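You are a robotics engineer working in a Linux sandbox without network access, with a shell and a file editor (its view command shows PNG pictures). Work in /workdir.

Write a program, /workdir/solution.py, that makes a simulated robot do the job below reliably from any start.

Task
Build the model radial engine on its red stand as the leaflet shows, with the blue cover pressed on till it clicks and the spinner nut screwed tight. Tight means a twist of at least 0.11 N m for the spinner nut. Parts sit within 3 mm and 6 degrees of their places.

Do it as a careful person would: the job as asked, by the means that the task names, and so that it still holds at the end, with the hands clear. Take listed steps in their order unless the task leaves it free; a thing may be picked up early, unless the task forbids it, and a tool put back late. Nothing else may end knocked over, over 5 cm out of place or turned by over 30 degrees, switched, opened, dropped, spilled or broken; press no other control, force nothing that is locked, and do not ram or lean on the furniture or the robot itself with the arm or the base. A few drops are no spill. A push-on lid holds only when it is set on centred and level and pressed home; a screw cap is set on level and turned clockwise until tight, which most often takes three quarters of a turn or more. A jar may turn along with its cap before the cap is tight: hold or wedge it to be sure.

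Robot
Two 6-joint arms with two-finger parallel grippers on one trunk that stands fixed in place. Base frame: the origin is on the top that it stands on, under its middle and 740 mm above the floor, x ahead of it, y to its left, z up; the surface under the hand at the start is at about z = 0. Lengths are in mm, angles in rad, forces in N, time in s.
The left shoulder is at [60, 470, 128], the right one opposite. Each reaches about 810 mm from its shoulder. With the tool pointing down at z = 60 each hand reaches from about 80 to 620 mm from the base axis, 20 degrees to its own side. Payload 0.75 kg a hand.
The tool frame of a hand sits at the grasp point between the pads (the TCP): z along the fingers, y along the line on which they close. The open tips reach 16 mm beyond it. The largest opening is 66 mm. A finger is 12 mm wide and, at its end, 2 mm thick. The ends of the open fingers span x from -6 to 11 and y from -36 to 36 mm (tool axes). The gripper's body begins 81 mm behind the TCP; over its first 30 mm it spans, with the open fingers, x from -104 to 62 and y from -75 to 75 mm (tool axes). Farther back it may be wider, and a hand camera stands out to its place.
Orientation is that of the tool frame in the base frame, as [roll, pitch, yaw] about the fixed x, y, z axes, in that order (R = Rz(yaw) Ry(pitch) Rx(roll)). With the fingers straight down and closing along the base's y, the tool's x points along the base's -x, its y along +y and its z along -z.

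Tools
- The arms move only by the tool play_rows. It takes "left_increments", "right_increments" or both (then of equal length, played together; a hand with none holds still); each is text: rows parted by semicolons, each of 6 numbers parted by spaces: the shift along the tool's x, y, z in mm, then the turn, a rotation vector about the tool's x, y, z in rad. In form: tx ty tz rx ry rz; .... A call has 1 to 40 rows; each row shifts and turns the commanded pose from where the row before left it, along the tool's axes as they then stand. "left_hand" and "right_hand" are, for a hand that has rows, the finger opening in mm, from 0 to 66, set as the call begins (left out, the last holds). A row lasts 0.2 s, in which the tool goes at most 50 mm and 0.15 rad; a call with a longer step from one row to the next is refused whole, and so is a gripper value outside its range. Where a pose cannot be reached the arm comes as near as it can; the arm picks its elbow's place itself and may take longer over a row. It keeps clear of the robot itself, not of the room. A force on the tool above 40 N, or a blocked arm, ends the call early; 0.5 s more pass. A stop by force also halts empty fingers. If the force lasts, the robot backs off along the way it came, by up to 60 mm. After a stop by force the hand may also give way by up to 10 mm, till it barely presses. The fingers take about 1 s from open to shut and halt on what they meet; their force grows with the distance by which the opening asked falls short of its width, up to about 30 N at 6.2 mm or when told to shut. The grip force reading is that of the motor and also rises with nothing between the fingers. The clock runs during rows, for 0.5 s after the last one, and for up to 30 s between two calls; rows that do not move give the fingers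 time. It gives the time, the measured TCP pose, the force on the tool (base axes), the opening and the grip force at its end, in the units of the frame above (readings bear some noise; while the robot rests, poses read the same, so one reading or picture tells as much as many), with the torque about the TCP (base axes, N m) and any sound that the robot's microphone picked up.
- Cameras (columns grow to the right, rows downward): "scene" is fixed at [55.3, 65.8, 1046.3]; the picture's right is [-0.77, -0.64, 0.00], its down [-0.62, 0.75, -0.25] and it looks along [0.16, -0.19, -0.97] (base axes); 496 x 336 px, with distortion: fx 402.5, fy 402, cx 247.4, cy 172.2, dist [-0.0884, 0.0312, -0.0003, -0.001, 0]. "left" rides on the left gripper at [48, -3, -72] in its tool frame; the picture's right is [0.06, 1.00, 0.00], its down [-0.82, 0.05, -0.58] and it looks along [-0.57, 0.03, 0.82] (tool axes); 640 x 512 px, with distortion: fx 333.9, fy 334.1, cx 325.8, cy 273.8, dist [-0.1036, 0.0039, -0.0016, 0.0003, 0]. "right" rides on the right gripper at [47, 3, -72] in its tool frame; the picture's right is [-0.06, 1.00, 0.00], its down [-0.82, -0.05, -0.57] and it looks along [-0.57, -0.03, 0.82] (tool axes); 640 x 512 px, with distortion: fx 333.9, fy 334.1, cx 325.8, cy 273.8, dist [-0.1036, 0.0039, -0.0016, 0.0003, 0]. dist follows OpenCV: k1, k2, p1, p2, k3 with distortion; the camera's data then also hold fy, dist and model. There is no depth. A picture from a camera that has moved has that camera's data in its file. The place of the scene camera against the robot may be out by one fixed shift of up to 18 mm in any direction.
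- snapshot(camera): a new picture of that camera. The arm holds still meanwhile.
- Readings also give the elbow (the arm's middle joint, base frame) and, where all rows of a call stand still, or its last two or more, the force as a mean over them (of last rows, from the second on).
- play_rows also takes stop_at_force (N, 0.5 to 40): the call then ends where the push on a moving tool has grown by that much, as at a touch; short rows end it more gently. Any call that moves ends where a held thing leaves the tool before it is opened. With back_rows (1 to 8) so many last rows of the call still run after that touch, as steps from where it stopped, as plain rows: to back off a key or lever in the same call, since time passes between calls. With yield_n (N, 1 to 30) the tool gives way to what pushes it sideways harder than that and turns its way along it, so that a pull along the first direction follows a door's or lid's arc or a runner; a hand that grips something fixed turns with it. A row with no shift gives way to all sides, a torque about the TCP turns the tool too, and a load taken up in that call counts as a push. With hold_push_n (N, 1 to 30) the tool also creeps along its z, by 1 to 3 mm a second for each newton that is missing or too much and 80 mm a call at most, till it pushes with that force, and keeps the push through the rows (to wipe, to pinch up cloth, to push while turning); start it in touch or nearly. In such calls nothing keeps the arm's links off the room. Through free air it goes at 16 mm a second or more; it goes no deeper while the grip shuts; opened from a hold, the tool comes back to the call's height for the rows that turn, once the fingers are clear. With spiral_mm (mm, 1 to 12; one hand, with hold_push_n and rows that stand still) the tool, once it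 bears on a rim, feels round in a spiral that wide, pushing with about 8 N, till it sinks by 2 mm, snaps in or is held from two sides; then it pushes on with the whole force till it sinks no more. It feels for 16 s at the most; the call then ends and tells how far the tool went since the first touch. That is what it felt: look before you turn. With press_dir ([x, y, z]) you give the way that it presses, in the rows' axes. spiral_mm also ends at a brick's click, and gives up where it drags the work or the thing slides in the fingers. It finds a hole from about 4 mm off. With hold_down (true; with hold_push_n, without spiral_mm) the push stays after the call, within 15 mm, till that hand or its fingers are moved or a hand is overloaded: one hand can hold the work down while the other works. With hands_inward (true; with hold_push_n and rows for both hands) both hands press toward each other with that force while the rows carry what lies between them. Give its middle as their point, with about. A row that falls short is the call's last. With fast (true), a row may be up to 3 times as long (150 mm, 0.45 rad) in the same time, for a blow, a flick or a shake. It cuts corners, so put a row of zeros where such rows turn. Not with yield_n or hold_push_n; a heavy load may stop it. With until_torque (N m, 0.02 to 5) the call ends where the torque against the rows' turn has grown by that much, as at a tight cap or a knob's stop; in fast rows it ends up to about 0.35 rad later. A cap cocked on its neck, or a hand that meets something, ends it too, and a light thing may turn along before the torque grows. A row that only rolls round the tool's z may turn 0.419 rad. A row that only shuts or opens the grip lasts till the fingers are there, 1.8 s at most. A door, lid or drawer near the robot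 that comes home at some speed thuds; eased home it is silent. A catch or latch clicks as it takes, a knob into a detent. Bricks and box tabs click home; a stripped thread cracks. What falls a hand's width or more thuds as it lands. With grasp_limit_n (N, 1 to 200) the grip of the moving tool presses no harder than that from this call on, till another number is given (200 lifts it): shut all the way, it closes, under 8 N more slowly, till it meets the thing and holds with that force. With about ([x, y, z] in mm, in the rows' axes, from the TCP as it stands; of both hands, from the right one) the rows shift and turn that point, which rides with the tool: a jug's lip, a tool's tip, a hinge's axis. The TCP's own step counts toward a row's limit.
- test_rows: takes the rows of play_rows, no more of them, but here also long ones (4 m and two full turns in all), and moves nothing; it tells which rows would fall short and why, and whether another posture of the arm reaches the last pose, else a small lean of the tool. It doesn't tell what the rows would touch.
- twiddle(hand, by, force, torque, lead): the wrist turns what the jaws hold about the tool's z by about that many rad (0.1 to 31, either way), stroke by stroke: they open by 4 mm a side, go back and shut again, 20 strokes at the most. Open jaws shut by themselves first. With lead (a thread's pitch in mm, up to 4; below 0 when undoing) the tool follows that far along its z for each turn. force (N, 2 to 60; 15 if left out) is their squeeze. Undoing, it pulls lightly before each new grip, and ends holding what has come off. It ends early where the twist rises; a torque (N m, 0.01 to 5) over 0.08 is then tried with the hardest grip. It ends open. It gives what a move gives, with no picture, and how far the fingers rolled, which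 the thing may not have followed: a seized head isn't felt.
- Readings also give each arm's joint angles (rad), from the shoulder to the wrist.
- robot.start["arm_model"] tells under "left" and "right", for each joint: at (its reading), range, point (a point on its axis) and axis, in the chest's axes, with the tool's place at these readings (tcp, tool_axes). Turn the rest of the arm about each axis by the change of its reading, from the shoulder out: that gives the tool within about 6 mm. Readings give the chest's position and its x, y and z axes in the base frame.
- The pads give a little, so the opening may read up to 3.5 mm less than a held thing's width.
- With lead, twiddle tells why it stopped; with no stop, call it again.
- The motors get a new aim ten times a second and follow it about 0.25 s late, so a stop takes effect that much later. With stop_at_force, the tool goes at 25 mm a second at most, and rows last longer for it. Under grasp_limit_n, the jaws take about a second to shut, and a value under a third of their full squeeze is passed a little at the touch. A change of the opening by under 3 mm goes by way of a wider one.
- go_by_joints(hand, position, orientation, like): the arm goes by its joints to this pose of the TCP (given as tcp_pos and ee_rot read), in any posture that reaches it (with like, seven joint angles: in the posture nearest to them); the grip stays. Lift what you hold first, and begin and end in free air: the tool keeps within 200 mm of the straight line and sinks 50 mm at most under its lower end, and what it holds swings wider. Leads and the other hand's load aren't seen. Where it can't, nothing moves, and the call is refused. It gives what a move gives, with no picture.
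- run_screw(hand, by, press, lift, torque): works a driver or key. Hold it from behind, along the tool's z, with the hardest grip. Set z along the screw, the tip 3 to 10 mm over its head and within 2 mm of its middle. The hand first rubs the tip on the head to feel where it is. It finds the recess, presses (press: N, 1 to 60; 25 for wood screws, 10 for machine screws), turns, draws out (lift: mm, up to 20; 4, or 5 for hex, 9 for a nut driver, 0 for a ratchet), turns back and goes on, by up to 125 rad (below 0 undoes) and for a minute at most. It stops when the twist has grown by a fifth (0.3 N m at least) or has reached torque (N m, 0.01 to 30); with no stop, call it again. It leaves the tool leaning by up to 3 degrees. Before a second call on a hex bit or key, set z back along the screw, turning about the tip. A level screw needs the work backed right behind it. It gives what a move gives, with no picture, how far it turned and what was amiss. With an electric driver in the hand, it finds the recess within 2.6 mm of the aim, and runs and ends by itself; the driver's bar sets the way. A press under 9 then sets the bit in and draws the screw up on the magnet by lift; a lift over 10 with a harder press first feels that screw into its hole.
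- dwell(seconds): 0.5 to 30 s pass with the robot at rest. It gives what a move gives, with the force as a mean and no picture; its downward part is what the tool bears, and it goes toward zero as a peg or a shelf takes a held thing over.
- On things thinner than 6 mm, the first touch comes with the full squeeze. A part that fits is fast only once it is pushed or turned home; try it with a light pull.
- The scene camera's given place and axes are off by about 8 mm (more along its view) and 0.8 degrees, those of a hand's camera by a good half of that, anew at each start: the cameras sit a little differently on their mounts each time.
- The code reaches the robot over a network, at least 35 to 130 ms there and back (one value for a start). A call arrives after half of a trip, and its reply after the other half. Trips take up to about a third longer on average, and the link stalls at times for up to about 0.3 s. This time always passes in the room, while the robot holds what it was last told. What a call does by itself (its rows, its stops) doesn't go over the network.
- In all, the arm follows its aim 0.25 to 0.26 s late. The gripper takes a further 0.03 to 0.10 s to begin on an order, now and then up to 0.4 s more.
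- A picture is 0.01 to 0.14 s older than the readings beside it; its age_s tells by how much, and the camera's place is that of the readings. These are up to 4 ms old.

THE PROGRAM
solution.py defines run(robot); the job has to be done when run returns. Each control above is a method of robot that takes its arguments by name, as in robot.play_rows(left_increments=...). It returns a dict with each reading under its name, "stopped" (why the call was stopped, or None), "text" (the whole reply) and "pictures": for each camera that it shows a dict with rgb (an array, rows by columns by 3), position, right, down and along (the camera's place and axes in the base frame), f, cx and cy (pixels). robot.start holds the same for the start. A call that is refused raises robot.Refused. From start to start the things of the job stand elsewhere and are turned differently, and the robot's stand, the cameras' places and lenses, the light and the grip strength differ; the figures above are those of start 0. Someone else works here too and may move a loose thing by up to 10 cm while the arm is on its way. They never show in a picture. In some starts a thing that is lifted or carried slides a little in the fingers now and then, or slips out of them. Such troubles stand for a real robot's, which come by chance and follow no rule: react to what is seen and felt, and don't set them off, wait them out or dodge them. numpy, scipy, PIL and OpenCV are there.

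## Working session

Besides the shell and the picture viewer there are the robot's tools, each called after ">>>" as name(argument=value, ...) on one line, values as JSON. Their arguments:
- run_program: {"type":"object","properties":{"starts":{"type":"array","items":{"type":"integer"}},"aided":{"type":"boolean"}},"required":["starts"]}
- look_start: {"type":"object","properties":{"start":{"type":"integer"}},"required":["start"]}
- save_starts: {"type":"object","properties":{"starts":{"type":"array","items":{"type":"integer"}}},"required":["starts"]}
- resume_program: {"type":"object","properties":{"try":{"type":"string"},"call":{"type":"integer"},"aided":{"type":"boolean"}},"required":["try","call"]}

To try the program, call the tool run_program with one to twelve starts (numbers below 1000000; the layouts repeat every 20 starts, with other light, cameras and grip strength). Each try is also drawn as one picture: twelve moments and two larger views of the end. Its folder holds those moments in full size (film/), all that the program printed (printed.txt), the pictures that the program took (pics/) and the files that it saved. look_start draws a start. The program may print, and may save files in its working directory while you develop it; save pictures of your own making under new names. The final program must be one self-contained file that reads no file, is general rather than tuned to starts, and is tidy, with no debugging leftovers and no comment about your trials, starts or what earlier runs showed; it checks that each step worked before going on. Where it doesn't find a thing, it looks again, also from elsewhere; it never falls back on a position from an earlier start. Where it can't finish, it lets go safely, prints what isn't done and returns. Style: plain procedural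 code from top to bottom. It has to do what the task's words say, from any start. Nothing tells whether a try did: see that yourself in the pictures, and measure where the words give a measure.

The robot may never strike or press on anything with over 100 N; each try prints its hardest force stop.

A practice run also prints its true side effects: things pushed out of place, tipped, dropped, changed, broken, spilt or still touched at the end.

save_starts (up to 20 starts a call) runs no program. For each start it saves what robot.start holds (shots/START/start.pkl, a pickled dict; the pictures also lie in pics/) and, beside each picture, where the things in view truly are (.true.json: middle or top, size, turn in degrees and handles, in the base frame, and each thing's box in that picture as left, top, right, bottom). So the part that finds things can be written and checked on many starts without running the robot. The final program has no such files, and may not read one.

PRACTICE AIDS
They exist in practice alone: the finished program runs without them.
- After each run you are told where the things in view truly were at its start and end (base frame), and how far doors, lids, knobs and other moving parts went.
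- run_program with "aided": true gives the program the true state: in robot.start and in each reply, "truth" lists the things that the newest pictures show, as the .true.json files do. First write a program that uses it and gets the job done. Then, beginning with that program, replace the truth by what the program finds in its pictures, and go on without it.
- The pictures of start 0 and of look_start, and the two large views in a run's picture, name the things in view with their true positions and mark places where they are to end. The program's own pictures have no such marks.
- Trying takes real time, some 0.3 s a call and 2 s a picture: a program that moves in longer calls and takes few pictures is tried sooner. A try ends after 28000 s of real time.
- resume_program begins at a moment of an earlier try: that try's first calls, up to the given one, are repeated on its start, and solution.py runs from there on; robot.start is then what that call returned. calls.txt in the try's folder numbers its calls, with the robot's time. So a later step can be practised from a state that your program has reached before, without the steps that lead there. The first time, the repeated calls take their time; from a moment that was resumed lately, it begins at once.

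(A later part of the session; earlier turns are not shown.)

```bash
cd /workdir; cat src/10_math.py src/15_shapes.py
```

```text
from types import SimpleNamespace as Bag

import cv2
import numpy as np
from scipy.ndimage import map_coordinates
from scipy.optimize import least_squares
from scipy.spatial import ConvexHull
from scipy.spatial.transform import Rotation

DEG = np.pi / 180
UP = np.array([0., 0., 1.])
S = Bag()
RANDOM = np.random.default_rng(0)


class Trouble(Exception):
    """A step did not work out."""


# ---------------------------------------------------------------- poses (4 x 4, mm)

def pose(R=np.eye(3), p=(0, 0, 0)):
    T = np.zeros(np.broadcast_shapes(np.shape(R)[:-2], np.shape(p)[:-1]) + (4, 4))
    T[..., :3, :3], T[..., :3, 3], T[..., 3, 3] = R, p, 1
    return T


def shift(x=0., y=0., z=0.):
    return pose(p=(x, y, z))


def turn(x=0., y=0., z=0.):
    return pose(cv2.Rodrigues(np.array([x, y, z], float))[0])


def inv(T):
    R = np.swapaxes(T[..., :3, :3], -1, -2)
    return pose(R, -(R @ T[..., :3, 3:])[..., 0])


def rotvec(R):
    return Rotation.from_matrix(R[..., :3, :3]).as_rotvec()


def apply(T, X):
    """Points moved by one pose, or a row of points for each of many poses."""
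    return np.asarray(X, float) @ np.swapaxes(T[..., :3, :3], -1, -2) + (T[:3, 3] if T.ndim == 2 else T[..., None, :3, 3])


def nudged(T, d):
    """T shifted by d[:3] and turned about its own origin by d[3:], both in outer axes."""
    return pose(Rotation.from_rotvec(d[..., 3:]).as_matrix() @ T[..., :3, :3], T[..., :3, 3] + d[..., :3])


def difference(A, B):
    """The d with nudged(B, d) = A."""
    return np.concatenate([(A - B)[..., :3, 3], rotvec(A @ inv(B))], -1)


def norm(v):
    return np.linalg.norm(v, axis=-1)


def unit(v):
    return v / np.maximum(norm(v), 1e-9)[..., None]


def wrap(a, period=2 * np.pi):
    return (a + period / 2) % period - period / 2


def heading(T):
    return np.arctan2(T[..., 1, 0], T[..., 0, 0])


def tilt(T):
    return np.arccos(np.clip(T[..., 2, 2], -1, 1))


def circle(radius, z, n=24):
    a = np.arange(n) * 2 * np.pi / n
    return np.c_[radius * np.cos(a), radius * np.sin(a), np.full(n, float(z))]


def upright(yaw=0., lean=0.):
    """Tool pointing down with its camera looking towards yaw; lean > 0 makes the view steeper."""
    return turn(z=yaw) @ turn(y=np.pi + lean)


# ---------------------------------------------------------------- arm kinematics

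SHOULDER = np.array([60., 470., 128.])
UPPER, CRANK, FOREARM, TOOL = 300., 59.5, 300., 199.75
LOWEST = np.array([-2.95, -1.7, .42, -2.9, .25, -2.95])
HIGHEST = np.array([2.95, 1.15, 2.9, 2.9, 2.13, 2.95])


def hinge(angle, i, j):
    R = np.zeros(np.shape(angle) + (3, 3)) + np.eye(3)
    R[..., i, i] = R[..., j, j] = np.cos(angle)
    R[..., j, i], R[..., i, j] = np.sin(angle), -np.sin(angle)
    return R


def forward(arm, q):
    """Tool pose in the base frame for one set of joint angles or for many."""
    q = np.moveaxis(np.asarray(q, float), -1, 0)
    R = hinge(q[0], 0, 1) @ hinge(q[1], 2, 0)
    p = arm.shoulder + R @ [CRANK, 0, UPPER]
    R = R @ hinge(q[2], 2, 0)
    p = p + R[..., 2] * FOREARM
    R = R @ hinge(q[3], 0, 1) @ hinge(q[4], 2, 0) @ hinge(q[5], 0, 1)
    return pose(R, p + R[..., 2] * TOOL)


def inverse(arm, T):
    """Joint angles for tool poses in the base frame; a stretched arm where they are too far."""
    x, y, z = np.moveaxis(T[..., :3, 3] - T[..., :3, 2] * TOOL - arm.shoulder, -1, 0)
    upper, crank = np.hypot(UPPER, CRANK), np.arctan2(CRANK, UPPER)
    bend = np.arccos(np.clip((x * x + y * y + z * z - upper ** 2 - FOREARM ** 2) / (2 * upper * FOREARM), -1, 1))
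    waist, elbow = np.arctan2(y, x), bend + crank
    lift = np.arctan2(np.hypot(x, y), z) - crank - np.arctan2(FOREARM * np.sin(bend), upper + FOREARM * np.cos(bend))
    M = np.swapaxes(hinge(waist, 0, 1) @ hinge(lift + elbow, 2, 0), -1, -2) @ T[..., :3, :3]
    return np.stack([waist, lift, elbow, np.arctan2(M[..., 1, 2], M[..., 0, 2]),
                     np.arccos(np.clip(M[..., 2, 2], -1, 1)), np.arctan2(M[..., 2, 1], -M[..., 2, 0])], -1)


def stretch(q):
    """Horizontal distance from shoulder to wrist, in metres."""
    q = np.asarray(q)
    return (UPPER * np.sin(q[..., 1]) + CRANK * np.cos(q[..., 1])
            + FOREARM * np.sin(q[..., 1] + q[..., 2])) / 1000


def joint_errors(arm, q):
    """What the true joint angles have beyond their readings."""
    return arm.zero + arm.drift + np.multiply.outer(stretch(q) - .45, [0, arm.flex, 0, 0, 0, 0])


def tool_at(arm, q=None):
    """True tool pose in the work frame, whose origin lies under the middle of the stand."""
    q = arm.q if q is None else np.asarray(q)
    return shift(*-arm.stand) @ forward(arm, q + joint_errors(arm, q))


def joints_for(arm, T):
    q = inverse(arm, shift(*arm.stand) @ T)
    return q - joint_errors(arm, q - arm.zero)


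def in_range(q):
    return np.all((q >= LOWEST) & (q <= HIGHEST), -1)


# ---------------------------------------------------------------- shapes

SECTOR = 2 * np.pi / 7
FAR = 14.


def solid(corners, triangles, distance, paint, T=np.eye(4)):
    """A piece of a shape: its mesh, wound outwards, its signed distance and its colour."""
    return Bag(corners=apply(T, corners), triangles=np.array(triangles), paint=paint,
               distance=lambda X: distance(apply(inv(T), X)))


def hull(corners, paint, T=np.eye(4)):
    corners = np.array(corners, float)
    convex = ConvexHull(corners)
    planes, triangles = convex.equations, convex.simplices
    a, b, c = corners[triangles.T]
    inwards = np.sum(np.cross(b - a, c - a) * planes[:, :3], 1) < 0
    triangles = np.where(inwards[:, None], triangles[:, ::-1], triangles)
    return solid(corners, triangles, lambda X: (X @ planes[:, :3].T + planes[:, 3]).max(-1), paint, T)


def prism(outline, low, high, paint, T=np.eye(4)):
    return hull([(x, y, z) for x, y, *_ in outline for z in (low, high)], paint, T)


def box(xs, ys, zs, paint, T=np.eye(4)):
    return prism([(x, y) for x in xs for y in ys], *zs, paint, T)


def lathe(profile, paint, T=np.eye(4)):
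    """A body turned about z; its profile of (r, z) runs anticlockwise."""
    a = np.array(profile, float)
    b = np.roll(a, -1, 0)
    n = int(np.clip(12 * np.sqrt(a[:, 0].max()), 16, 80))
    i, j = [m.ravel() for m in np.mgrid[:len(a), :n]]
    quads = np.c_[i * n + j, i * n + (j + 1) % n, (i + 1) % len(a) * n + (j + 1) % n, (i + 1) % len(a) * n + j]

    def distance(X):
        p = np.stack([np.hypot(X[..., 0], X[..., 1]) + 1e-6, X[..., 2]], -1)
        nearest, inside = np.inf, False
        for c, d in zip(a, b - a):
            e = p - c
            if c[0] or d[0]:
                nearest = np.minimum(nearest, norm(e - np.clip(e @ d / (d @ d), 0, 1)[..., None] * d))
            inside = inside ^ (((e[..., 1] >= 0) != (e[..., 1] >= d[1])) & ((e[..., 0] * d[1] - e[..., 1] * d[0]) * d[1] < 0))
        return np.where(inside, -nearest, nearest)

    return solid(np.vstack([circle(r, z, n) for r, z in a]), np.vstack([quads[:, :3], quads[:, [0, 2, 3]]]), distance, paint, T)


def tube(inner, outer, low, high, paint, T=np.eye(4)):
    return lathe([(inner, low), (outer, low), (outer, high), (inner, high)], paint, T)


def rod(a, b, radius, paint):
    d = np.array(b, float) - a
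    return tube(0, radius, 0, norm(d), paint, shift(*a) @ turn(z=np.arctan2(d[1], d[0])) @ turn(y=np.arccos(unit(d)[2])))


def spread(weights, count):
    """count indices, spread evenly over the weights, and how far into its own weight each one lies."""
    total = np.cumsum(weights)
    at = (np.arange(count) + .5) * total[-1] / count
    index = np.searchsorted(total, at)
    return index, (total[index] - at) / weights[index]


def skin_and_edges(piece, density):
    """Points on the faces (point, normal) and on the edges (point, direction, both faces' normals)."""
    a, b, c = piece.corners[piece.triangles.T]
    area = norm(np.cross(b - a, c - a)) / 2
    normals, real = unit(np.cross(b - a, c - a)), np.nonzero(area > 1e-6)[0]
    i, u = spread(area, int(area.sum() * density) + 8)
    u, v = np.sqrt(u)[:, None], (np.arange(len(i)) * .618034 % 1)[:, None]
    skin = np.stack([a[i] + u * ((1 - v) * (b - a)[i] + v * (c - a)[i]), normals[i]], 1)
    owner = {(t[k], t[k - 1]): f for f, t in zip(real, piece.triangles[real].tolist()) for k in range(3)}
    m, n, f, g = np.array([(m, n, f, owner[n, m]) for (m, n), f in owner.items()
                           if m < n and (n, m) in owner and normals[f] @ normals[owner[n, m]] < .9999]).T
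    d = piece.corners[n] - piece.corners[m]
    i, u = spread(norm(d), int(norm(d).sum() * np.sqrt(density)) + 8)
    return skin, np.stack([piece.corners[m[i]] + u[:, None] * d[i], unit(d[i]), normals[f[i]], normals[g[i]]], 1)


def shape(pieces, density=.6, **facts):
    """Pieces joined: points on the faces and edges that lie bare, and a grid of signed distances."""
    corners = np.vstack([p.corners for p in pieces])
    low = np.floor(corners.min(0) - FAR)
    field = np.full(np.int32(corners.max(0) + FAR + 2 - low), FAR, np.float32)
    for p in pieces:
        cells = tuple(slice(int(a), int(b)) for a, b in zip(p.corners.min(0) - FAR - low, p.corners.max(0) + FAR + 1 - low))
        field[cells] = np.minimum(field[cells], p.distance(np.moveaxis(np.mgrid[cells], 0, -1) + low))

    skins, edges, paints = [], [], []
    for piece in pieces:
        def bare(X):
            return np.min([p.distance(X) for p in pieces if p is not piece] + [np.ones(len(X))], 0) > .02

        skin, edge = skin_and_edges(piece, density)
        X, _, a, b = np.moveaxis(edge, 1, 0)
        X, aside = X + .1 * unit(a + b), .3 * unit(a - b) * (np.sum(a * b, 1) < .9)[:, None]
        skins.append(skin[bare(skin[:, 0] + .3 * skin[:, 1])])
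        edges.append(edge[bare(X + aside) & bare(X - aside)])
        paints += [piece.paint] * len(skins[-1])
    skin, normals = np.moveaxis(np.vstack(skins), 1, 0)
    return Bag(field=field, low=low, skin=skin, normals=normals, paints=np.array(paints), edges=np.vstack(edges),
               corners=corners[ConvexHull(corners).vertices], radius=norm(corners).max(), aspects={}, **facts)


def distance_to(kind, X):
    """Signed distance from points in a shape's own frame to that shape, FAR at the most."""
    return map_coordinates(kind.field, np.moveaxis(X - kind.low, -1, 0), order=1, cval=FAR)


def cylinder_pieces():
    along = turn(y=np.pi / 2)
    pieces = [box((-28.5, -24.2), (-8, 8), (-9, 9), 'steel'), box((-24.5, -18.5), (-5, 5), (-9, 9), 'steel'),
              tube(0, 11, -18.7, 11.5, 'black', along), box((11.5, 24), (-12, 12), (-12, 12), 'steel')]
    for s in (-1, 1):
        pieces += [box((19.5, 28.5), (4 * s, 11.5 * s), (6, 16), 'black'), rod((-16, 3 * s, 13), (19.5, 7.3 * s, 14.5), 1.1, 'steel')]
    return pieces


def crankcase_pieces():
    pieces = [lathe([(0, 11), (70, 11), (70, 20), (67, 23), (0, 23)], 'red'), tube(0, 33, 43, 48, 'steel'), tube(0, 20, 23, 43, 'black'),
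              prism(circle(24.5 / np.cos(SECTOR / 2), 0, 7), 47, 67, 'steel', turn(z=SECTOR / 2)),
              tube(0, 5, 66, 106, 'steel'), tube(0, 3, 105, 135, 'steel')]
    for k in range(7):
        pieces.append(prism([(24, 8.75), (31.8, 8.75), (29.7, 14.3), (26.7, 19.4), (21.8, 13.3)], 47, 66.5, 'steel', turn(z=k * SECTOR)))
        pieces += [box((29.5, 32.4), (5.75 * s, 9 * s), (47, 66.5), 'steel', turn(z=k * SECTOR)) for s in (-1, 1)]
    for k in (.5, 2.5, 4.5, 5.5):
        pieces += [box((43, 63), (-4, 4), (22, 33), 'black', turn(z=k * SECTOR)), box((43, 50), (-4, 4), (22, 44), 'black', turn(z=k * SECTOR))]
    return pieces


def propeller_pieces():
    stations = [(10, 7, 4.5, 30), (35, 9, 3.5, 28), (70, 13, 2.5, 20), (105, 11, 1.8, 14), (126, 6, 1.2, 11), (134, 1, .6, 10)]
    sections = [apply(shift(x, 0, 6) @ turn(x=pitch * DEG) @ turn(y=np.pi / 2), circle(1, 0, 12) * [thick, wide, 0])
                for x, wide, thick, pitch in stations]
    return [tube(3.3, 12.5, 0, 12, 'wood')] + [hull(np.vstack(pair), 'wood', turn(z=a)) for pair in zip(sections, sections[1:]) for a in (0, np.pi)]


def make_kinds():
    """The kit. Round parts have their origin in the middle of their underside."""
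    return Bag(
        crankcase=shape(crankcase_pieces(), .4, name='crankcase'),
        exhaust=shape([lathe(circle(5, 0, 20)[:, :2] + [56.5, 5], 'copper')], .3, name='exhaust ring'),
        cylinder=shape(cylinder_pieces(), name='finned cylinder'),
        cover=shape([lathe([(5.5, 0), (32, 0), (32, 6), (15.5, 9), (15.5, 20), (5.5, 20)], 'blue')], name='blue cover'),
        ignition=shape([tube(16.2, 22.5, 0, 9, 'brass')], name='ignition ring'),
        housing=shape([lathe([(5.3, 0), (16, 0), (15.7, 5), (14.6, 10), (12.7, 14.5), (10, 18), (5.3, 18)], 'steel')], name='gear housing'),
        propeller=shape(propeller_pieces(), .3, name='wooden propeller'),
        spacer=shape([tube(3.5, 11.5, 0, 8, 'black')], name='hub spacer'),
        nut=shape([prism(circle(13, 0, 12), 0, 9.5, 'brass'),
                   lathe([(0, 9), (12, 9), (11.3, 13), (9.2, 17.5), (5.5, 21.8), (2, 23.7), (0, 24)], 'brass')], name='spinner nut'))


FINGER = np.array([(x, y, z) for xs, ys, z in (((-2, 9), (0, 2), 16), ((-30, 30), (4, 28), -50), ((-30, 30), (5, 40), -81))
                   for x in xs for y in ys], float)


def make_hand():
    """Points on a finger, on the gripper's body and along the wrist, in tool axes."""
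    tip = FINGER[:4] + (FINGER[4:8] - FINGER[:4]) * .4
    finger = np.vstack([skin_and_edges(hull(corners, ''), density)[1][:, 0]
                        for corners, density in ((np.vstack([FINGER[:4], tip]), .3), (np.vstack([tip, FINGER[4:]]), .02))]
                       + [skin_and_edges(hull(np.vstack([FINGER[:4], tip]), ''), .1)[0][:, 0],
                          skin_and_edges(hull(np.vstack([tip, FINGER[4:]]), ''), .012)[0][:, 0]])
    body = [box((-45, 30), (-75, 75), (-111, -81), ''), box((30, 64), (-22, 22), (-110, -68), ''),
            box((-120, -45), (-32, 32), (-145, -92), ''), box((-45, 45), (-40, 40), (-240, -111), '')]
    return finger, np.vstack([points[:, 0] for piece in body for points in skin_and_edges(piece, .004)])
```

```bash
cd /workdir; cat src/20_motion.py src/25_world.py
```

```text
# ---------------------------------------------------------------- moving

OPEN = 66.


def call(control, **args):
    reply = getattr(S.robot, control)(**args)
    take_readings(reply)
    return reply


def read_pose(reply, name):
    return pose(Rotation.from_euler('xyz', reply[name + '_ee_rot']).as_matrix(), reply[name + '_tcp_pos'])


def take_readings(reply):
    for arm in S.arms:
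        if arm.name + '_tcp_pos' in reply:
            arm.q = inverse(arm, read_pose(reply, arm.name))
            arm.width = reply[arm.name + '_grip_width']
            arm.squeeze = reply[arm.name + '_finger_force']
    if any(sound in str(reply.get('heard')) for sound in ('snap', 'click')):
        S.clicks += 1


def friction_band(arm, q):
    """Reading minus command at which each joint starts to move up (row 0) or down (row 1)."""
    load = stretch(q)
    return arm.band + 1e-3 * np.array([[-2.5, -11 + 30 * load, -3, -3, -3.5, -4],
                                       [2.5, 8 + 62 * load, 17, 3, 3.5, 4]])


def lag_for(arm, q, motion):
    """The lag of joints that move by motion; the middle of the band for those that hardly do."""
    low, high = friction_band(arm, q)
    return (low + high) / 2 - np.clip(motion / 1.2e-3, -1, 1) * (high - low) / 2


def learn_friction(arm, way):
    """After a slow move in free air each joint that went up or down lags by the edge of its band."""
    band, lag = friction_band(arm, arm.q), arm.q - arm.aim
    for row, sign in enumerate((1, -1)):
        surprise = np.clip(lag - band[row], -.008, .008)
        arm.band[row] += .35 * surprise * ((way == sign) | (surprise * sign < 0))
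    arm.band += np.outer([-.5, .5], np.maximum(.002 - np.diff(friction_band(arm, arm.q), axis=0)[0], 0))


def as_text(rows):
    return '; '.join(' '.join('%.5f' % v for v in row) for row in rows)


def play(arm, aims, grip=None, rest=0, **options):
    """Command the joint angles in aims, a row each. False if the robot cut that short."""
    if not len(aims):
        aims, rest = [arm.aim], rest - 1
    aims = np.array(list(aims) + [aims[-1]] * rest)
    for first in range(0, len(aims), 40):
        part = aims[first:first + 40]
        T = forward(arm, np.vstack([arm.aim, part]))
        steps = [inv(a) @ b for a, b in zip(T, T[1:])]
        args = {arm.name + '_increments': as_text(np.r_[s[:3, 3], rotvec(s)] for s in steps)}
        if grip is not None and first == 0:
            args[arm.name + '_hand'] = arm.grip = float(np.clip(grip, 0, OPEN))
        reply = call('play_rows', **args, **options)
        arm.aim = part[-1]
        if reply['stopped'] or any('out of reach' in key for key in reply):
            dbg('CUT', reply['stopped'], [(k, v) for k, v in reply.items() if 'out of reach' in k])  # DBG
            lose_aim(arm)
            return False
    return True


def lose_aim(arm):
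    """The robot has changed its command by itself: go on from where the tool stands."""
    arm.aim, arm.aim_known = arm.q.copy(), False


def renew_aim(arm, q=None):
    """In free air: set the command absolutely, to q or to where the arm stands."""
    q = arm.q if q is None else q
    aim = np.clip(q - lag_for(arm, q, 0), LOWEST - .08, HIGHEST + .06)
    T = forward(arm, aim)
    like = np.insert(aim * [-arm.side, 1, 1, -arm.side, 1, -arm.side], 2, 0)
    try:
        reply = call('go_by_joints', hand=arm.name, position=T[:3, 3].tolist(), like=like.tolist(),
                     orientation=Rotation.from_matrix(T[:3, :3]).as_euler('xyz').tolist())
    except S.robot.Refused:
        return
    if reply['stopped']:
        lose_aim(arm)
    else:
        arm.aim, arm.aim_known = aim, True


def between(arm, a, b, step=36., swing=.125):
    """Joint angles from a to b, close enough together to be a row each."""
    for n in range(1, 200):
        path = np.linspace(a, b, n + 1)
        T = forward(arm, path)
        if (norm(np.diff(T[:, :3, 3], axis=0)).max() <= step
                and norm(rotvec(np.swapaxes(T[:-1], 1, 2) @ T[1:])).max() <= swing):
            return list(path[1:])


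def follow(arm, path, grip=None, rest=0, **options):
    """Go through joint angles, leading each joint by its friction."""
    ahead = np.diff(np.vstack([arm.q, path]), axis=0)
    ahead = ahead + np.vstack([ahead[1:], ahead[-1:]])
    aims = []
    for q, motion in zip(path, ahead):
        aims += between(arm, aims[-1] if aims else arm.aim, q - lag_for(arm, q, motion), 49, .148)
    return play(arm, aims, grip, rest, **options)


def glide(arm, T, step=10., grip=None, rest=1, free=True):
    """Move the tool along a straight line, step mm a row."""
    start, before = tool_at(arm), arm.q
    d = difference(T, start)
    n = int(max(norm(d[:3]) / step, norm(d[3:]) / .08)) + 1
    path = [joints_for(arm, nudged(start, d * (i + 1) / n)) for i in range(n)]
    path = np.clip(path, LOWEST - [.08, .08, .12, .08, .1, .08], HIGHEST + .05)
    done = follow(arm, path, grip, rest)
    if done and free and n > 2:
        last = path[-1] - path[-3]
        learn_friction(arm, np.sign(last) * (np.abs(last) > .005) * ((arm.q - before) * np.sign(last) > .005))
    return done


def jacobian(arm, point=(0, 0, 0)):
    """How a point of the tool shifts and turns with each joint."""
    T = tool_at(arm, arm.q + np.vstack([np.zeros(6), 1e-5 * np.eye(6)])) @ shift(*point)
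    return np.array([difference(moved, T[0]) for moved in T[1:]]).T * 1e5


def inch(arm, motion, rest=2, free=True):
    """Move some joints a little, and take the pull off the others so that they stay."""
    before, way = arm.q, np.sign(motion)
    lead, lag = lag_for(arm, before, motion), arm.q - arm.aim
    lead = np.where((lag - lead) * motion < 0, np.clip(lag, lead - .006, lead + .006), lead)
    done = play(arm, between(arm, arm.aim, before + motion - lead), rest=rest)
    if done and free:
        learn_friction(arm, way * ((arm.q - before) * way > .003))
    return done


def settle(arm, T, across=.4, along=1.2, angle=1.2 * DEG, point=(0, 0, 0), tries=7):
    """Bring a point of the tool to where T puts it, by the wrist if that will do: it sticks least."""
    scale = np.r_[1, 1, .5, 25, 25, 25]
    for attempt in range(tries + 1):
        miss = difference(T @ shift(*point), tool_at(arm) @ shift(*point))
        if norm(miss[:2]) < across and abs(miss[2]) < along and norm(miss[3:]) < angle:
            S.settles.append(attempt)  # DBG
            return True
        if attempt == tries:
            break
        J = jacobian(arm, point)
        if abs(miss[2]) < .8 * along:
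            miss[2] = 0
        for joints in ([3, 4, 5], [1, 3, 4, 5], [0, 1, 3, 4, 5], [1, 2, 3, 4, 5], range(6)):
            motion = np.zeros(6)
            motion[joints] = np.linalg.lstsq((J * scale[:, None])[:, joints], miss * scale, rcond=None)[0]
            left = miss - J @ motion
            if norm(left[:2]) < .6 * across and abs(left[2]) < .6 * along and norm(left[3:]) < .8 * angle:
                break
        if not inch(arm, np.clip(motion, -.12, .12)):
            break
    dbg('unsettled', miss[:3], miss[3:] / DEG)  # DBG
    return False


def set_grip(arm, width, rest=3, **options):
    play(arm, [], width, rest, **options)


# ---------------------------------------------------------------- keeping clear

MAT = 11.
BOARD = np.array([[-178., -280.], [102., 280.]])
LEAFLET_FOOT, LEAFLET_SPAN, LEAFLET_LEAN = 118., 225., 26 * DEG
POLE_RADIUS = 48.


def off_board(X):
    """Signed distance from the board's outline."""
    d = np.abs(X[..., :2] - BOARD.mean(0)) - np.diff(BOARD, axis=0)[0] / 2
    return norm(np.maximum(d, 0)) + np.minimum(d.max(-1), 0)


def above_ground(X):
    out, up = off_board(X), X[..., 2] - MAT
    return np.minimum(X[..., 2], np.where((out > 0) & (up > 0), np.hypot(out, up), np.maximum(out, up)))


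def off_furniture(X, stand):
    """Distance from the leaflet behind the board, the robot's pole and the arms' bases."""
    x, y, z = np.moveaxis(X, -1, 0)
    leaflet = np.maximum((LEAFLET_FOOT - x) * np.cos(LEAFLET_LEAN) + z * np.sin(LEAFLET_LEAN), np.abs(y) - LEAFLET_SPAN)
    pole = np.hypot(x + stand[0], y + stand[1]) - POLE_RADIUS + np.clip(z - 50, 0, 12)
    r = np.hypot(x + stand[0] - SHOULDER[0], np.abs(y + stand[1]) - SHOULDER[1])
    return np.minimum.reduce([leaflet, pole, np.maximum(r - 102, z - 20), np.maximum(r - 62, z - 175)])


def off_things(X, but=()):
    """Distance from points to the nearest thing that isn't in a hand."""
    d = np.full(X.shape[:-1], FAR)
    for thing in S.things:
        if thing.pose is not None and not thing.held and not any(thing is other for other in but):
            near = norm(X - thing.pose[:3, 3]) < thing.kind.radius + FAR
            if near.any():
                d[near] = np.minimum(d[near], distance_to(thing.kind, apply(inv(thing.pose), X[near])))
    return d


def fingers(width):
    one = S.finger + [0, width / 2, 0]
    return np.vstack([one, one * [1, -1, 1]])


def clearance(arm, T, width, load=None, but=()):
    """Least distance of the hand, and of what it carries, from everything, for each tool pose in T."""
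    points = [fingers(width), S.body]
    if load:
        points.append(apply(load.in_hand, load.kind.skin[::len(load.kind.skin) // 300 + 1]))
    X = apply(T, np.vstack(points))
    return np.minimum(np.minimum(above_ground(X), off_furniture(X, arm.stand)), off_things(X, but)).min(-1)


def route(arm, goal, width):
    """Joint angles to goal, arched as high as it takes to stay clear; None if no arch does."""
    ends = clearance(arm, tool_at(arm, [arm.q, goal]), width, arm.load)
    rises = sorted(((a, b) for a in (0, .05, .11, .2, .35) for b in (0, .05, .11, .2, .35)), key=sum)
    for first, last in rises:
        stops = [arm.q, arm.q - [0, first, 0, 0, 0, 0], goal - [0, last, 0, 0, 0, 0], goal]
        path = np.array([q for a, b in zip(stops, stops[1:]) for q in between(arm, a, b, 12, .1)])
        T = tool_at(arm, path)
        moved = np.r_[0, np.cumsum(norm(np.diff(apply(T, [(0, 0, 16), (-80, 0, -90)]), axis=0)).max(1))]
        margin = np.minimum(12, np.minimum(ends[0] - 1.5 + .2 * moved, ends[1] - 1.5 + .2 * (moved[-1] - moved)))
        if all(np.all(clearance(arm, T[k::4], width, arm.load) >= margin[k::4]) for k in range(min(4, len(T)))):
            return stops
    return None


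def travel(arm, goal, grip=None):
    """Go through free air to the joint angles of goal."""
    for attempt in range(3):
        if not arm.aim_known:
            renew_aim(arm)
        width = arm.width if grip is None else max(grip, arm.width)
        stops = route(arm, goal, width)
        if stops is None:
            raise Trouble('no free way for the %s hand' % arm.name)
        pace = (22., .1) if arm.load else (36., .125)
        path = [q for a, b in zip(stops, stops[1:]) if np.any(a != b) for q in between(arm, a, b, *pace)]
        if follow(arm, path or [goal], grip, 2):
            return
    raise Trouble('the %s arm was stopped on its way' % arm.name)
```

```bash
cd /workdir; cat src/30_camera.py
```

```text
# ---------------------------------------------------------------- pictures and the mat's grid

GRID = np.array([2., 0.])
STAND_RADIUS, STAND_TOP = 70., 23.


def camera_pose(picture):
    u, _, vt = np.linalg.svd(np.array([picture['right'], picture['down'], picture['along']], float).T)
    return pose(u @ vt, picture['position'])


def project(pic, X, camera=None):
    Y = apply(inv(pic.camera if camera is None else camera), X)
    depth = np.maximum(Y[..., 2], 1e-3)
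    x, y = Y[..., 0] / depth, Y[..., 1] / depth
    k1, k2, p1, p2 = pic.dist[:4]
    r2 = np.minimum(x * x + y * y, 3.)
    g = 1 + k1 * r2 + k2 * r2 * r2
    xy = np.stack([x * g + 2 * p1 * x * y + p2 * (r2 + 2 * x * x), y * g + p1 * (r2 + 2 * y * y) + 2 * p2 * x * y], -1)
    return np.clip(xy * np.diag(pic.K)[:2] + pic.K[:2, 2], -5e3, 5e3)


def rays(pic, uv):
    xy = cv2.undistortPointsIter(np.float64(uv).reshape(-1, 1, 2), pic.K, pic.dist, None, None, (3, 20, 1e-7))
    return np.c_[xy.reshape(-1, 2), np.ones(len(xy))]


def sample(image, uv, outside=0):
    """Values of an image at pixel positions of any shape."""
    flat = np.float32(uv).reshape(-1, 2)
    padded = np.pad(flat, ((0, 256 - len(flat) % 256), (0, 0))).reshape(-1, 256, 2)
    values = cv2.remap(image, padded, None, cv2.INTER_LINEAR, borderValue=(outside,) * 4)
    return values.reshape((-1,) + image.shape[2:])[:len(flat)].reshape(uv.shape[:-1] + image.shape[2:])


def colours(pic):
    """Masks of the mat's green and the stand's red."""
    r, g, b = np.moveaxis(cv2.GaussianBlur(pic.rgb, (0, 0), 1.5) + 4, -1, 0)
    pic.green = np.float32((g > 1.22 * r) & (g > 1.04 * b) & (b > .55 * g) & (g > 16))
    pic.red = np.float32((r > 1.2 * g) & (b > .78 * g) & (r > 1.15 * b) & (r > 20))


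def grid_lines(pic):
    """Rays to points on the mat's lines, and the normals of the planes through camera and line."""
    G = cv2.GaussianBlur(np.log(pic.rgb @ np.float32([.4, .35, .25]) + 8), (0, 0), 1.1)
    gx, gy = cv2.Sobel(G, -1, 1, 0, scale=1 / 8), cv2.Sobel(G, -1, 0, 1, scale=1 / 8)
    xx, xy, yy = [cv2.GaussianBlur(cv2.Sobel(G, -1, a, b, scale=1 / 4), (0, 0), .6) for a, b in ((2, 0), (1, 1), (0, 2))]
    spread = np.hypot((xx - yy) / 2, xy)
    ridge = spread - (xx + yy) / 2
    a = .5 * np.arctan2(-2 * xy, yy - xx)
    nx, ny = np.cos(a), np.sin(a)
    t = (gx * nx + gy * ny) / np.maximum(ridge, 1e-6)
    ok = (cv2.erode(pic.green, np.ones((7, 7))) > 0) & (np.abs(t) < .55) & (ridge > 0) & (spread > .33 * ridge)
    if ok.sum() < 300:
        return None
    ok &= ridge > max(np.percentile(ridge[ok], 45), .004)
    v, u = [i[::ok.sum() // 3500 + 1] for i in np.nonzero(ok)]
    if len(u) < 150:
        return None
    c2, s2 = [cv2.GaussianBlur(m * spread * (ridge > 0), (0, 0), 2.2)[v, u] for m in (yy - xx, -2 * xy)]
    a = .5 * np.arctan2(s2, c2)
    uv = np.c_[u + (t * nx)[v, u], v + (t * ny)[v, u]]
    r = rays(pic, uv)
    return r, unit(np.cross(r, rays(pic, uv + np.c_[-np.sin(a), np.cos(a)])))


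def lock_on_grid(r, axis, camera, span):
    """Fit the camera so that each ray meets a line of the 10 mm grid, from a small patch outwards."""
    index, height = np.arange(len(r)), camera[2, 3] - MAT
    D = r @ camera[:3, :3].T
    G = D[:, :2] / -D[:, 2:]
    away = norm(G - G[np.argmin(norm(G - np.median(G, 0)))]) * height
    patch = max(np.percentile(away, 20), 25)
    near = np.exp(-(away / patch) ** 2)
    heights = height + np.arange(-span, span + .1)
    Z = np.array([np.exp(.2j * np.pi * np.outer(heights, G[axis == a, a])) @ near[axis == a] for a in (0, 1)])
    best = np.argmax(np.abs(Z).sum(0))
    first = T = pose(camera[:3, :3], np.r_[GRID - np.angle(Z[:, best]) * 5 / np.pi, heights[best] + MAT])
    for grow, soft in zip((.8, .8, 1, 1.2, 1.5, 2, 2.5, 3.5, 5, 9, 9, 9), (2, 1.5, 1.5, 1.5, 1.5, 1.2, 1.2, 1, .8, .6, .5, .4)):
        D = r @ T[:3, :3].T
        depth = (MAT - T[2, 3]) / np.minimum(D[:, 2], -.05)
        V = D * depth[:, None]
        e = wrap(T[axis, 3] + V[index, axis] - GRID[axis], 10)
        A = np.eye(3)[axis]
        A[:, 2] = -V[index, axis] / V[:, 2]
        J = np.c_[A, np.cross(V, A)]
        blur = norm(A) * depth / 150
        W = np.exp(-(away / patch / grow) ** 2) / (1 + (e / soft / np.maximum(blur, .8)) ** 2) ** 2 / blur ** 2
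        P = np.diag([.01, .01, .01, 1e4, 1e4, 1e4]) / grow ** 2
        H = (J.T * W) @ J + P
        T = nudged(T, -np.linalg.solve(H, (J.T * W) @ e + P @ difference(T, first)))
    T[:2, 3] += 10 * np.round((camera - T)[:2, 3] / 10)
    return Bag(camera=T, share=np.mean(np.abs(e) < np.clip(.5 * blur, .5, 1.2)), weight=H / .6 ** 2)


def camera_from_grid(pic, rough):
    """Camera pose from the mat's lines, but for whole squares; None where they don't tell it."""
    lines = grid_lines(pic)
    if lines is None:
        return None
    r, normals = lines
    T = pic.camera
    for soft in (.15, .1, .06, .05, .04, .04, 0) if rough else (0,):
        N = normals @ T[:3, :3].T
        along = (np.abs(N[:, 1]) < np.abs(N[:, 0])).astype(int)
        e = N[np.arange(len(N)), along]
        if soft:
            J, W = np.cross(N, np.eye(3)[along]), 1 / (1 + (e / soft) ** 2) ** 2
            w = np.linalg.solve((J.T * W) @ J + .3 * np.eye(3), (J.T * W) @ e + .3 * difference(T, pic.camera)[3:])
            T = nudged(T, np.r_[0, 0, 0, -w])
    keep = (np.abs(e) < .17) & (r @ T[2, :3] < -.3)
    if min(np.sum(keep & (along == 0)), np.sum(keep & (along == 1))) < 80:
        return None
    best = None
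    for w in [np.zeros(3)] + (list(np.r_[np.eye(3), -np.eye(3)] * .03) if rough else []):
        fit = lock_on_grid(r[keep], 1 - along[keep], nudged(T, np.r_[0, 0, 0, w]), 35 if rough else 4)
        best = fit if best is None or fit.share > best.share else best
        if best.share > .8:
            break
    return best if best.share > .62 else None


def squares_to_stand(pic, camera):
    """By how many mm, in whole squares, the red stand lies off the origin; None if it isn't seen."""
    x, y = np.meshgrid(np.arange(-150, 151, 10.), np.arange(-250, 251, 10.))
    places = np.c_[x.ravel(), y.ravel(), 0 * x.ravel()]
    out = circle(1, 0, 48)
    facing = (camera[:3, 3] - places) @ out.T > STAND_RADIUS
    rim = places[:, None] + np.where(facing, MAT, STAND_TOP - 2)[..., None] * UP
    inner, outer = [sample(pic.green, project(pic, rim + out * (STAND_RADIUS + d), camera)) for d in (-3, 3.5)]
    top = sample(pic.red, project(pic, places[:, None] + circle(STAND_RADIUS - 8, STAND_TOP, 48), camera))
    score = (top * (1 - inner) * outer).mean(1)
    second, best = np.argsort(score)[-2:]
    dbg('stand', places[best], round(score[best], 2), round(score[second], 2))  # DBG
    return places[best] if score[best] > max(.35, score[second] + .12) else None


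def past_fingers(arm, width):
    """Mask of the pixels that the fingers leave free."""
    free = np.ones(arm.lens.size, np.float32)
    for points in np.split(fingers(width), 2):
        points = points[apply(inv(arm.mount), points)[:, 2] > 8]
        cv2.fillConvexPoly(free, cv2.convexHull(np.int32(project(arm.lens, points, arm.mount))), 0)
    return cv2.erode(free, np.ones((7, 7)))


def snapshot(arm):
    """A picture of a hand's camera, placed by the arm's model."""
    picture = call('snapshot', camera=arm.name)['pictures'][arm.name]
    arm.q = inverse(arm, camera_pose(picture) @ inv(arm.given_mount))
    pic = Bag(rgb=np.float32(picture['rgb']), K=arm.lens.K, dist=arm.lens.dist, q=arm.q,
              camera=tool_at(arm) @ arm.mount, mount=arm.mount, width=arm.width, free=past_fingers(arm, arm.width))
    colours(pic)
    keep(arm, pic)  # DBG
    return pic


def look(arm, learn=False):
    """A picture whose camera pose, and with it the arm's model nearby, is corrected by the grid."""
    arm.drift = np.zeros(6)
    pic = snapshot(arm)
    fit = camera_from_grid(pic, False)
    if fit:
        d = difference(fit.camera, pic.camera)
        d = np.linalg.solve(fit.weight + np.diag(1 / np.array([1, 1, 1, .004, .004, .004]) ** 2), fit.weight @ d)
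        dbg('   grid', d[:3], d[3:] / DEG, round(fit.share, 2))  # DBG
        if norm(d[:3]) < 4.5 and norm(d[3:]) < 1.5 * DEG:
            pic.camera, pic.grid = nudged(pic.camera, d), fit
            if learn:
                add_sighting(arm, pic, fit)
            else:
                arm.drift = np.clip(joints_for(arm, pic.camera @ inv(arm.mount)) - arm.q, -.06, .06)
    return pic


# ---------------------------------------------------------------- calibration

def set_model(arm, x):
    arm.model = x
    arm.zero, arm.flex, arm.stand = x[:6], x[6], x[7:10]
    arm.mount = nudged(arm.given_mount, x[10:])


MODEL_GUESS = np.r_[np.zeros(6), .015, 350, 0, 0, np.zeros(6)]
MODEL_SPREAD = np.r_[.03, .015, .015, .06, .04, .04, .008, 150, 150, .4, 4, 4, 5, .005, .005, .005]


def fit_model(arm):
    """Joint zeros, flex, the stand's place and the camera's seat, from the measured camera poses."""
    q = np.array([s.q for s in arm.sightings])
    seen = np.array([s.camera for s in arm.sightings])
    loose = np.array([np.linalg.inv(s.weight) for s in arm.sightings]) + np.diag([.4, .4, .4, .0015, .0015, .0015]) ** 2
    whiten = np.linalg.inv(np.linalg.cholesky(loose))

    def misfit(x):
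        set_model(arm, x)
        T = tool_at(arm, q) @ arm.mount
        d = np.c_[(seen - T)[:, :3, 3], rotvec(seen[:, :3, :3] @ np.swapaxes(T[:, :3, :3], 1, 2))]
        return np.r_[(whiten @ d[..., None]).ravel(), (x - MODEL_GUESS) / MODEL_SPREAD]

    fit = least_squares(misfit, arm.model, x_scale=MODEL_SPREAD, loss='soft_l1', f_scale=2.5, max_nfev=40)
    return np.sqrt(np.mean(misfit(fit.x)[:6 * len(q)].reshape(-1, 6) ** 2, axis=1))


def add_sighting(arm, pic, fit):
    arm.sightings.append(Bag(q=pic.q, camera=fit.camera, weight=fit.weight))
    misfit = fit_model(arm)
    dbg(arm.name, 'share', round(fit.share, 2), 'misfit', misfit[-1].round(1), misfit.mean().round(1), 'zero', arm.zero / DEG, 'stand', arm.stand, 'mount', arm.model[10:13])  # DBG


def sight_stand(arm):
    """Measure the camera's pose from grid and stand, and add it to the arm's model."""
    pic = snapshot(arm)
    fit = camera_from_grid(pic, True)
    squares = squares_to_stand(pic, fit.camera) if fit else None
    if squares is None:
        dbg('no sighting', fit and fit.share)  # DBG
        return None
    pic.camera = fit.camera = shift(*-squares) @ fit.camera
    pic.grid = fit
    add_sighting(arm, pic, fit)
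    return pic


# ---------------------------------------------------------------- looking around

SIGHT = np.array([-np.sin(17 * DEG), 0, np.cos(17 * DEG)])
STANCES = np.array([upright(yaw * DEG, lean * DEG) @ turn(x=roll * DEG)
                    for yaw in range(0, 360, 20) for lean in (-20, -5, 10, 25) for roll in (-20, 0, 20)])


def viewpoints(arm, target, distance):
    """Joint angles at which the hand's camera sees target from that far, clear of the fingers."""
    T = STANCES.copy()
    T[:, :3, 3] = target - T[:, :3, :3] @ (arm.mount[:3, 3] + distance * SIGHT)
    q = joints_for(arm, T)
    return q[in_range(q) & (q[:, 2] > .6)]


def novelty(q, earlier):
    return np.min([norm((q - e) * [1, 1, 1, 1, 1, .4]) for e in earlier] + [np.full(len(q), 1.2)], 0)


def go_to_best(arm, options, merit, width=OPEN):
    """Travel to the best of many joint angles that is free. False if none is."""
    for q in options[np.argsort(-merit)][:60]:
        if clearance(arm, tool_at(arm, q), width, arm.load) > 10 and route(arm, q, width):
            travel(arm, q, None if arm.load else width)
            return True
    return False


def calibrate(arm):
    pictures, tried = [], []
    while len(pictures) < 3:
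        options = viewpoints(arm, [0, 15 * arm.side, STAND_TOP], 310)
        merit = novelty(options, tried) - .15 * norm(options - arm.q) - .8 * tilt(tool_at(arm, options))
        if len(tried) == 9 or not go_to_best(arm, options, merit):
            raise Trouble('the %s camera does not find the red stand on its mat' % arm.name)
        tried.append(arm.q)
        pictures += filter(None, [sight_stand(arm)])
    return pictures


def covered(arm, camera, places):
    """Which places a camera sees well, or each of many cameras."""
    to = camera[..., None, :3, 3] - places
    free = sample(past_fingers(arm, OPEN), project(arm.lens, places, camera)) > .5
    engine = norm(places[:, :2] + to[..., :2] * (45 / to[..., 2:])) < 50
    return free & ~engine & (norm(to) < 420) & (unit(to)[..., 2] > .68)


def survey(arm, places, pictures, learn=False):
    """Add pictures until nearly every place is in two of them."""
    for _ in range(9):
        seen = sum((covered(arm, pic.camera, places) for pic in pictures), np.zeros(len(places)))
        want = np.maximum(2 - seen, 0) ** 2
        if want.sum() < .1 * len(places):
            break
        options = np.vstack([viewpoints(arm, target, 300) for target in RANDOM.choice(places, 8, p=want / want.sum())])
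        gain = covered(arm, tool_at(arm, options) @ arm.mount, places) @ want
        merit = gain * (.3 + novelty(options, [pic.q for pic in pictures])) / (8 + norm(options - arm.q))
        if not gain.any() or not go_to_best(arm, options, merit):
            break
        pictures.append(look(arm, learn))
    return pictures


def work_area(arm):
    """Places on this arm's half of the table."""
    x, y = np.meshgrid(np.arange(70, 580, 25.), np.arange(-20, 430, 25.) * arm.side)
    X = np.c_[x.ravel(), y.ravel(), np.full(x.size, 15.)] - arm.stand
    return X[(off_furniture(X, arm.stand) > 10) & (norm(X[:, :2]) > STAND_RADIUS)]
```

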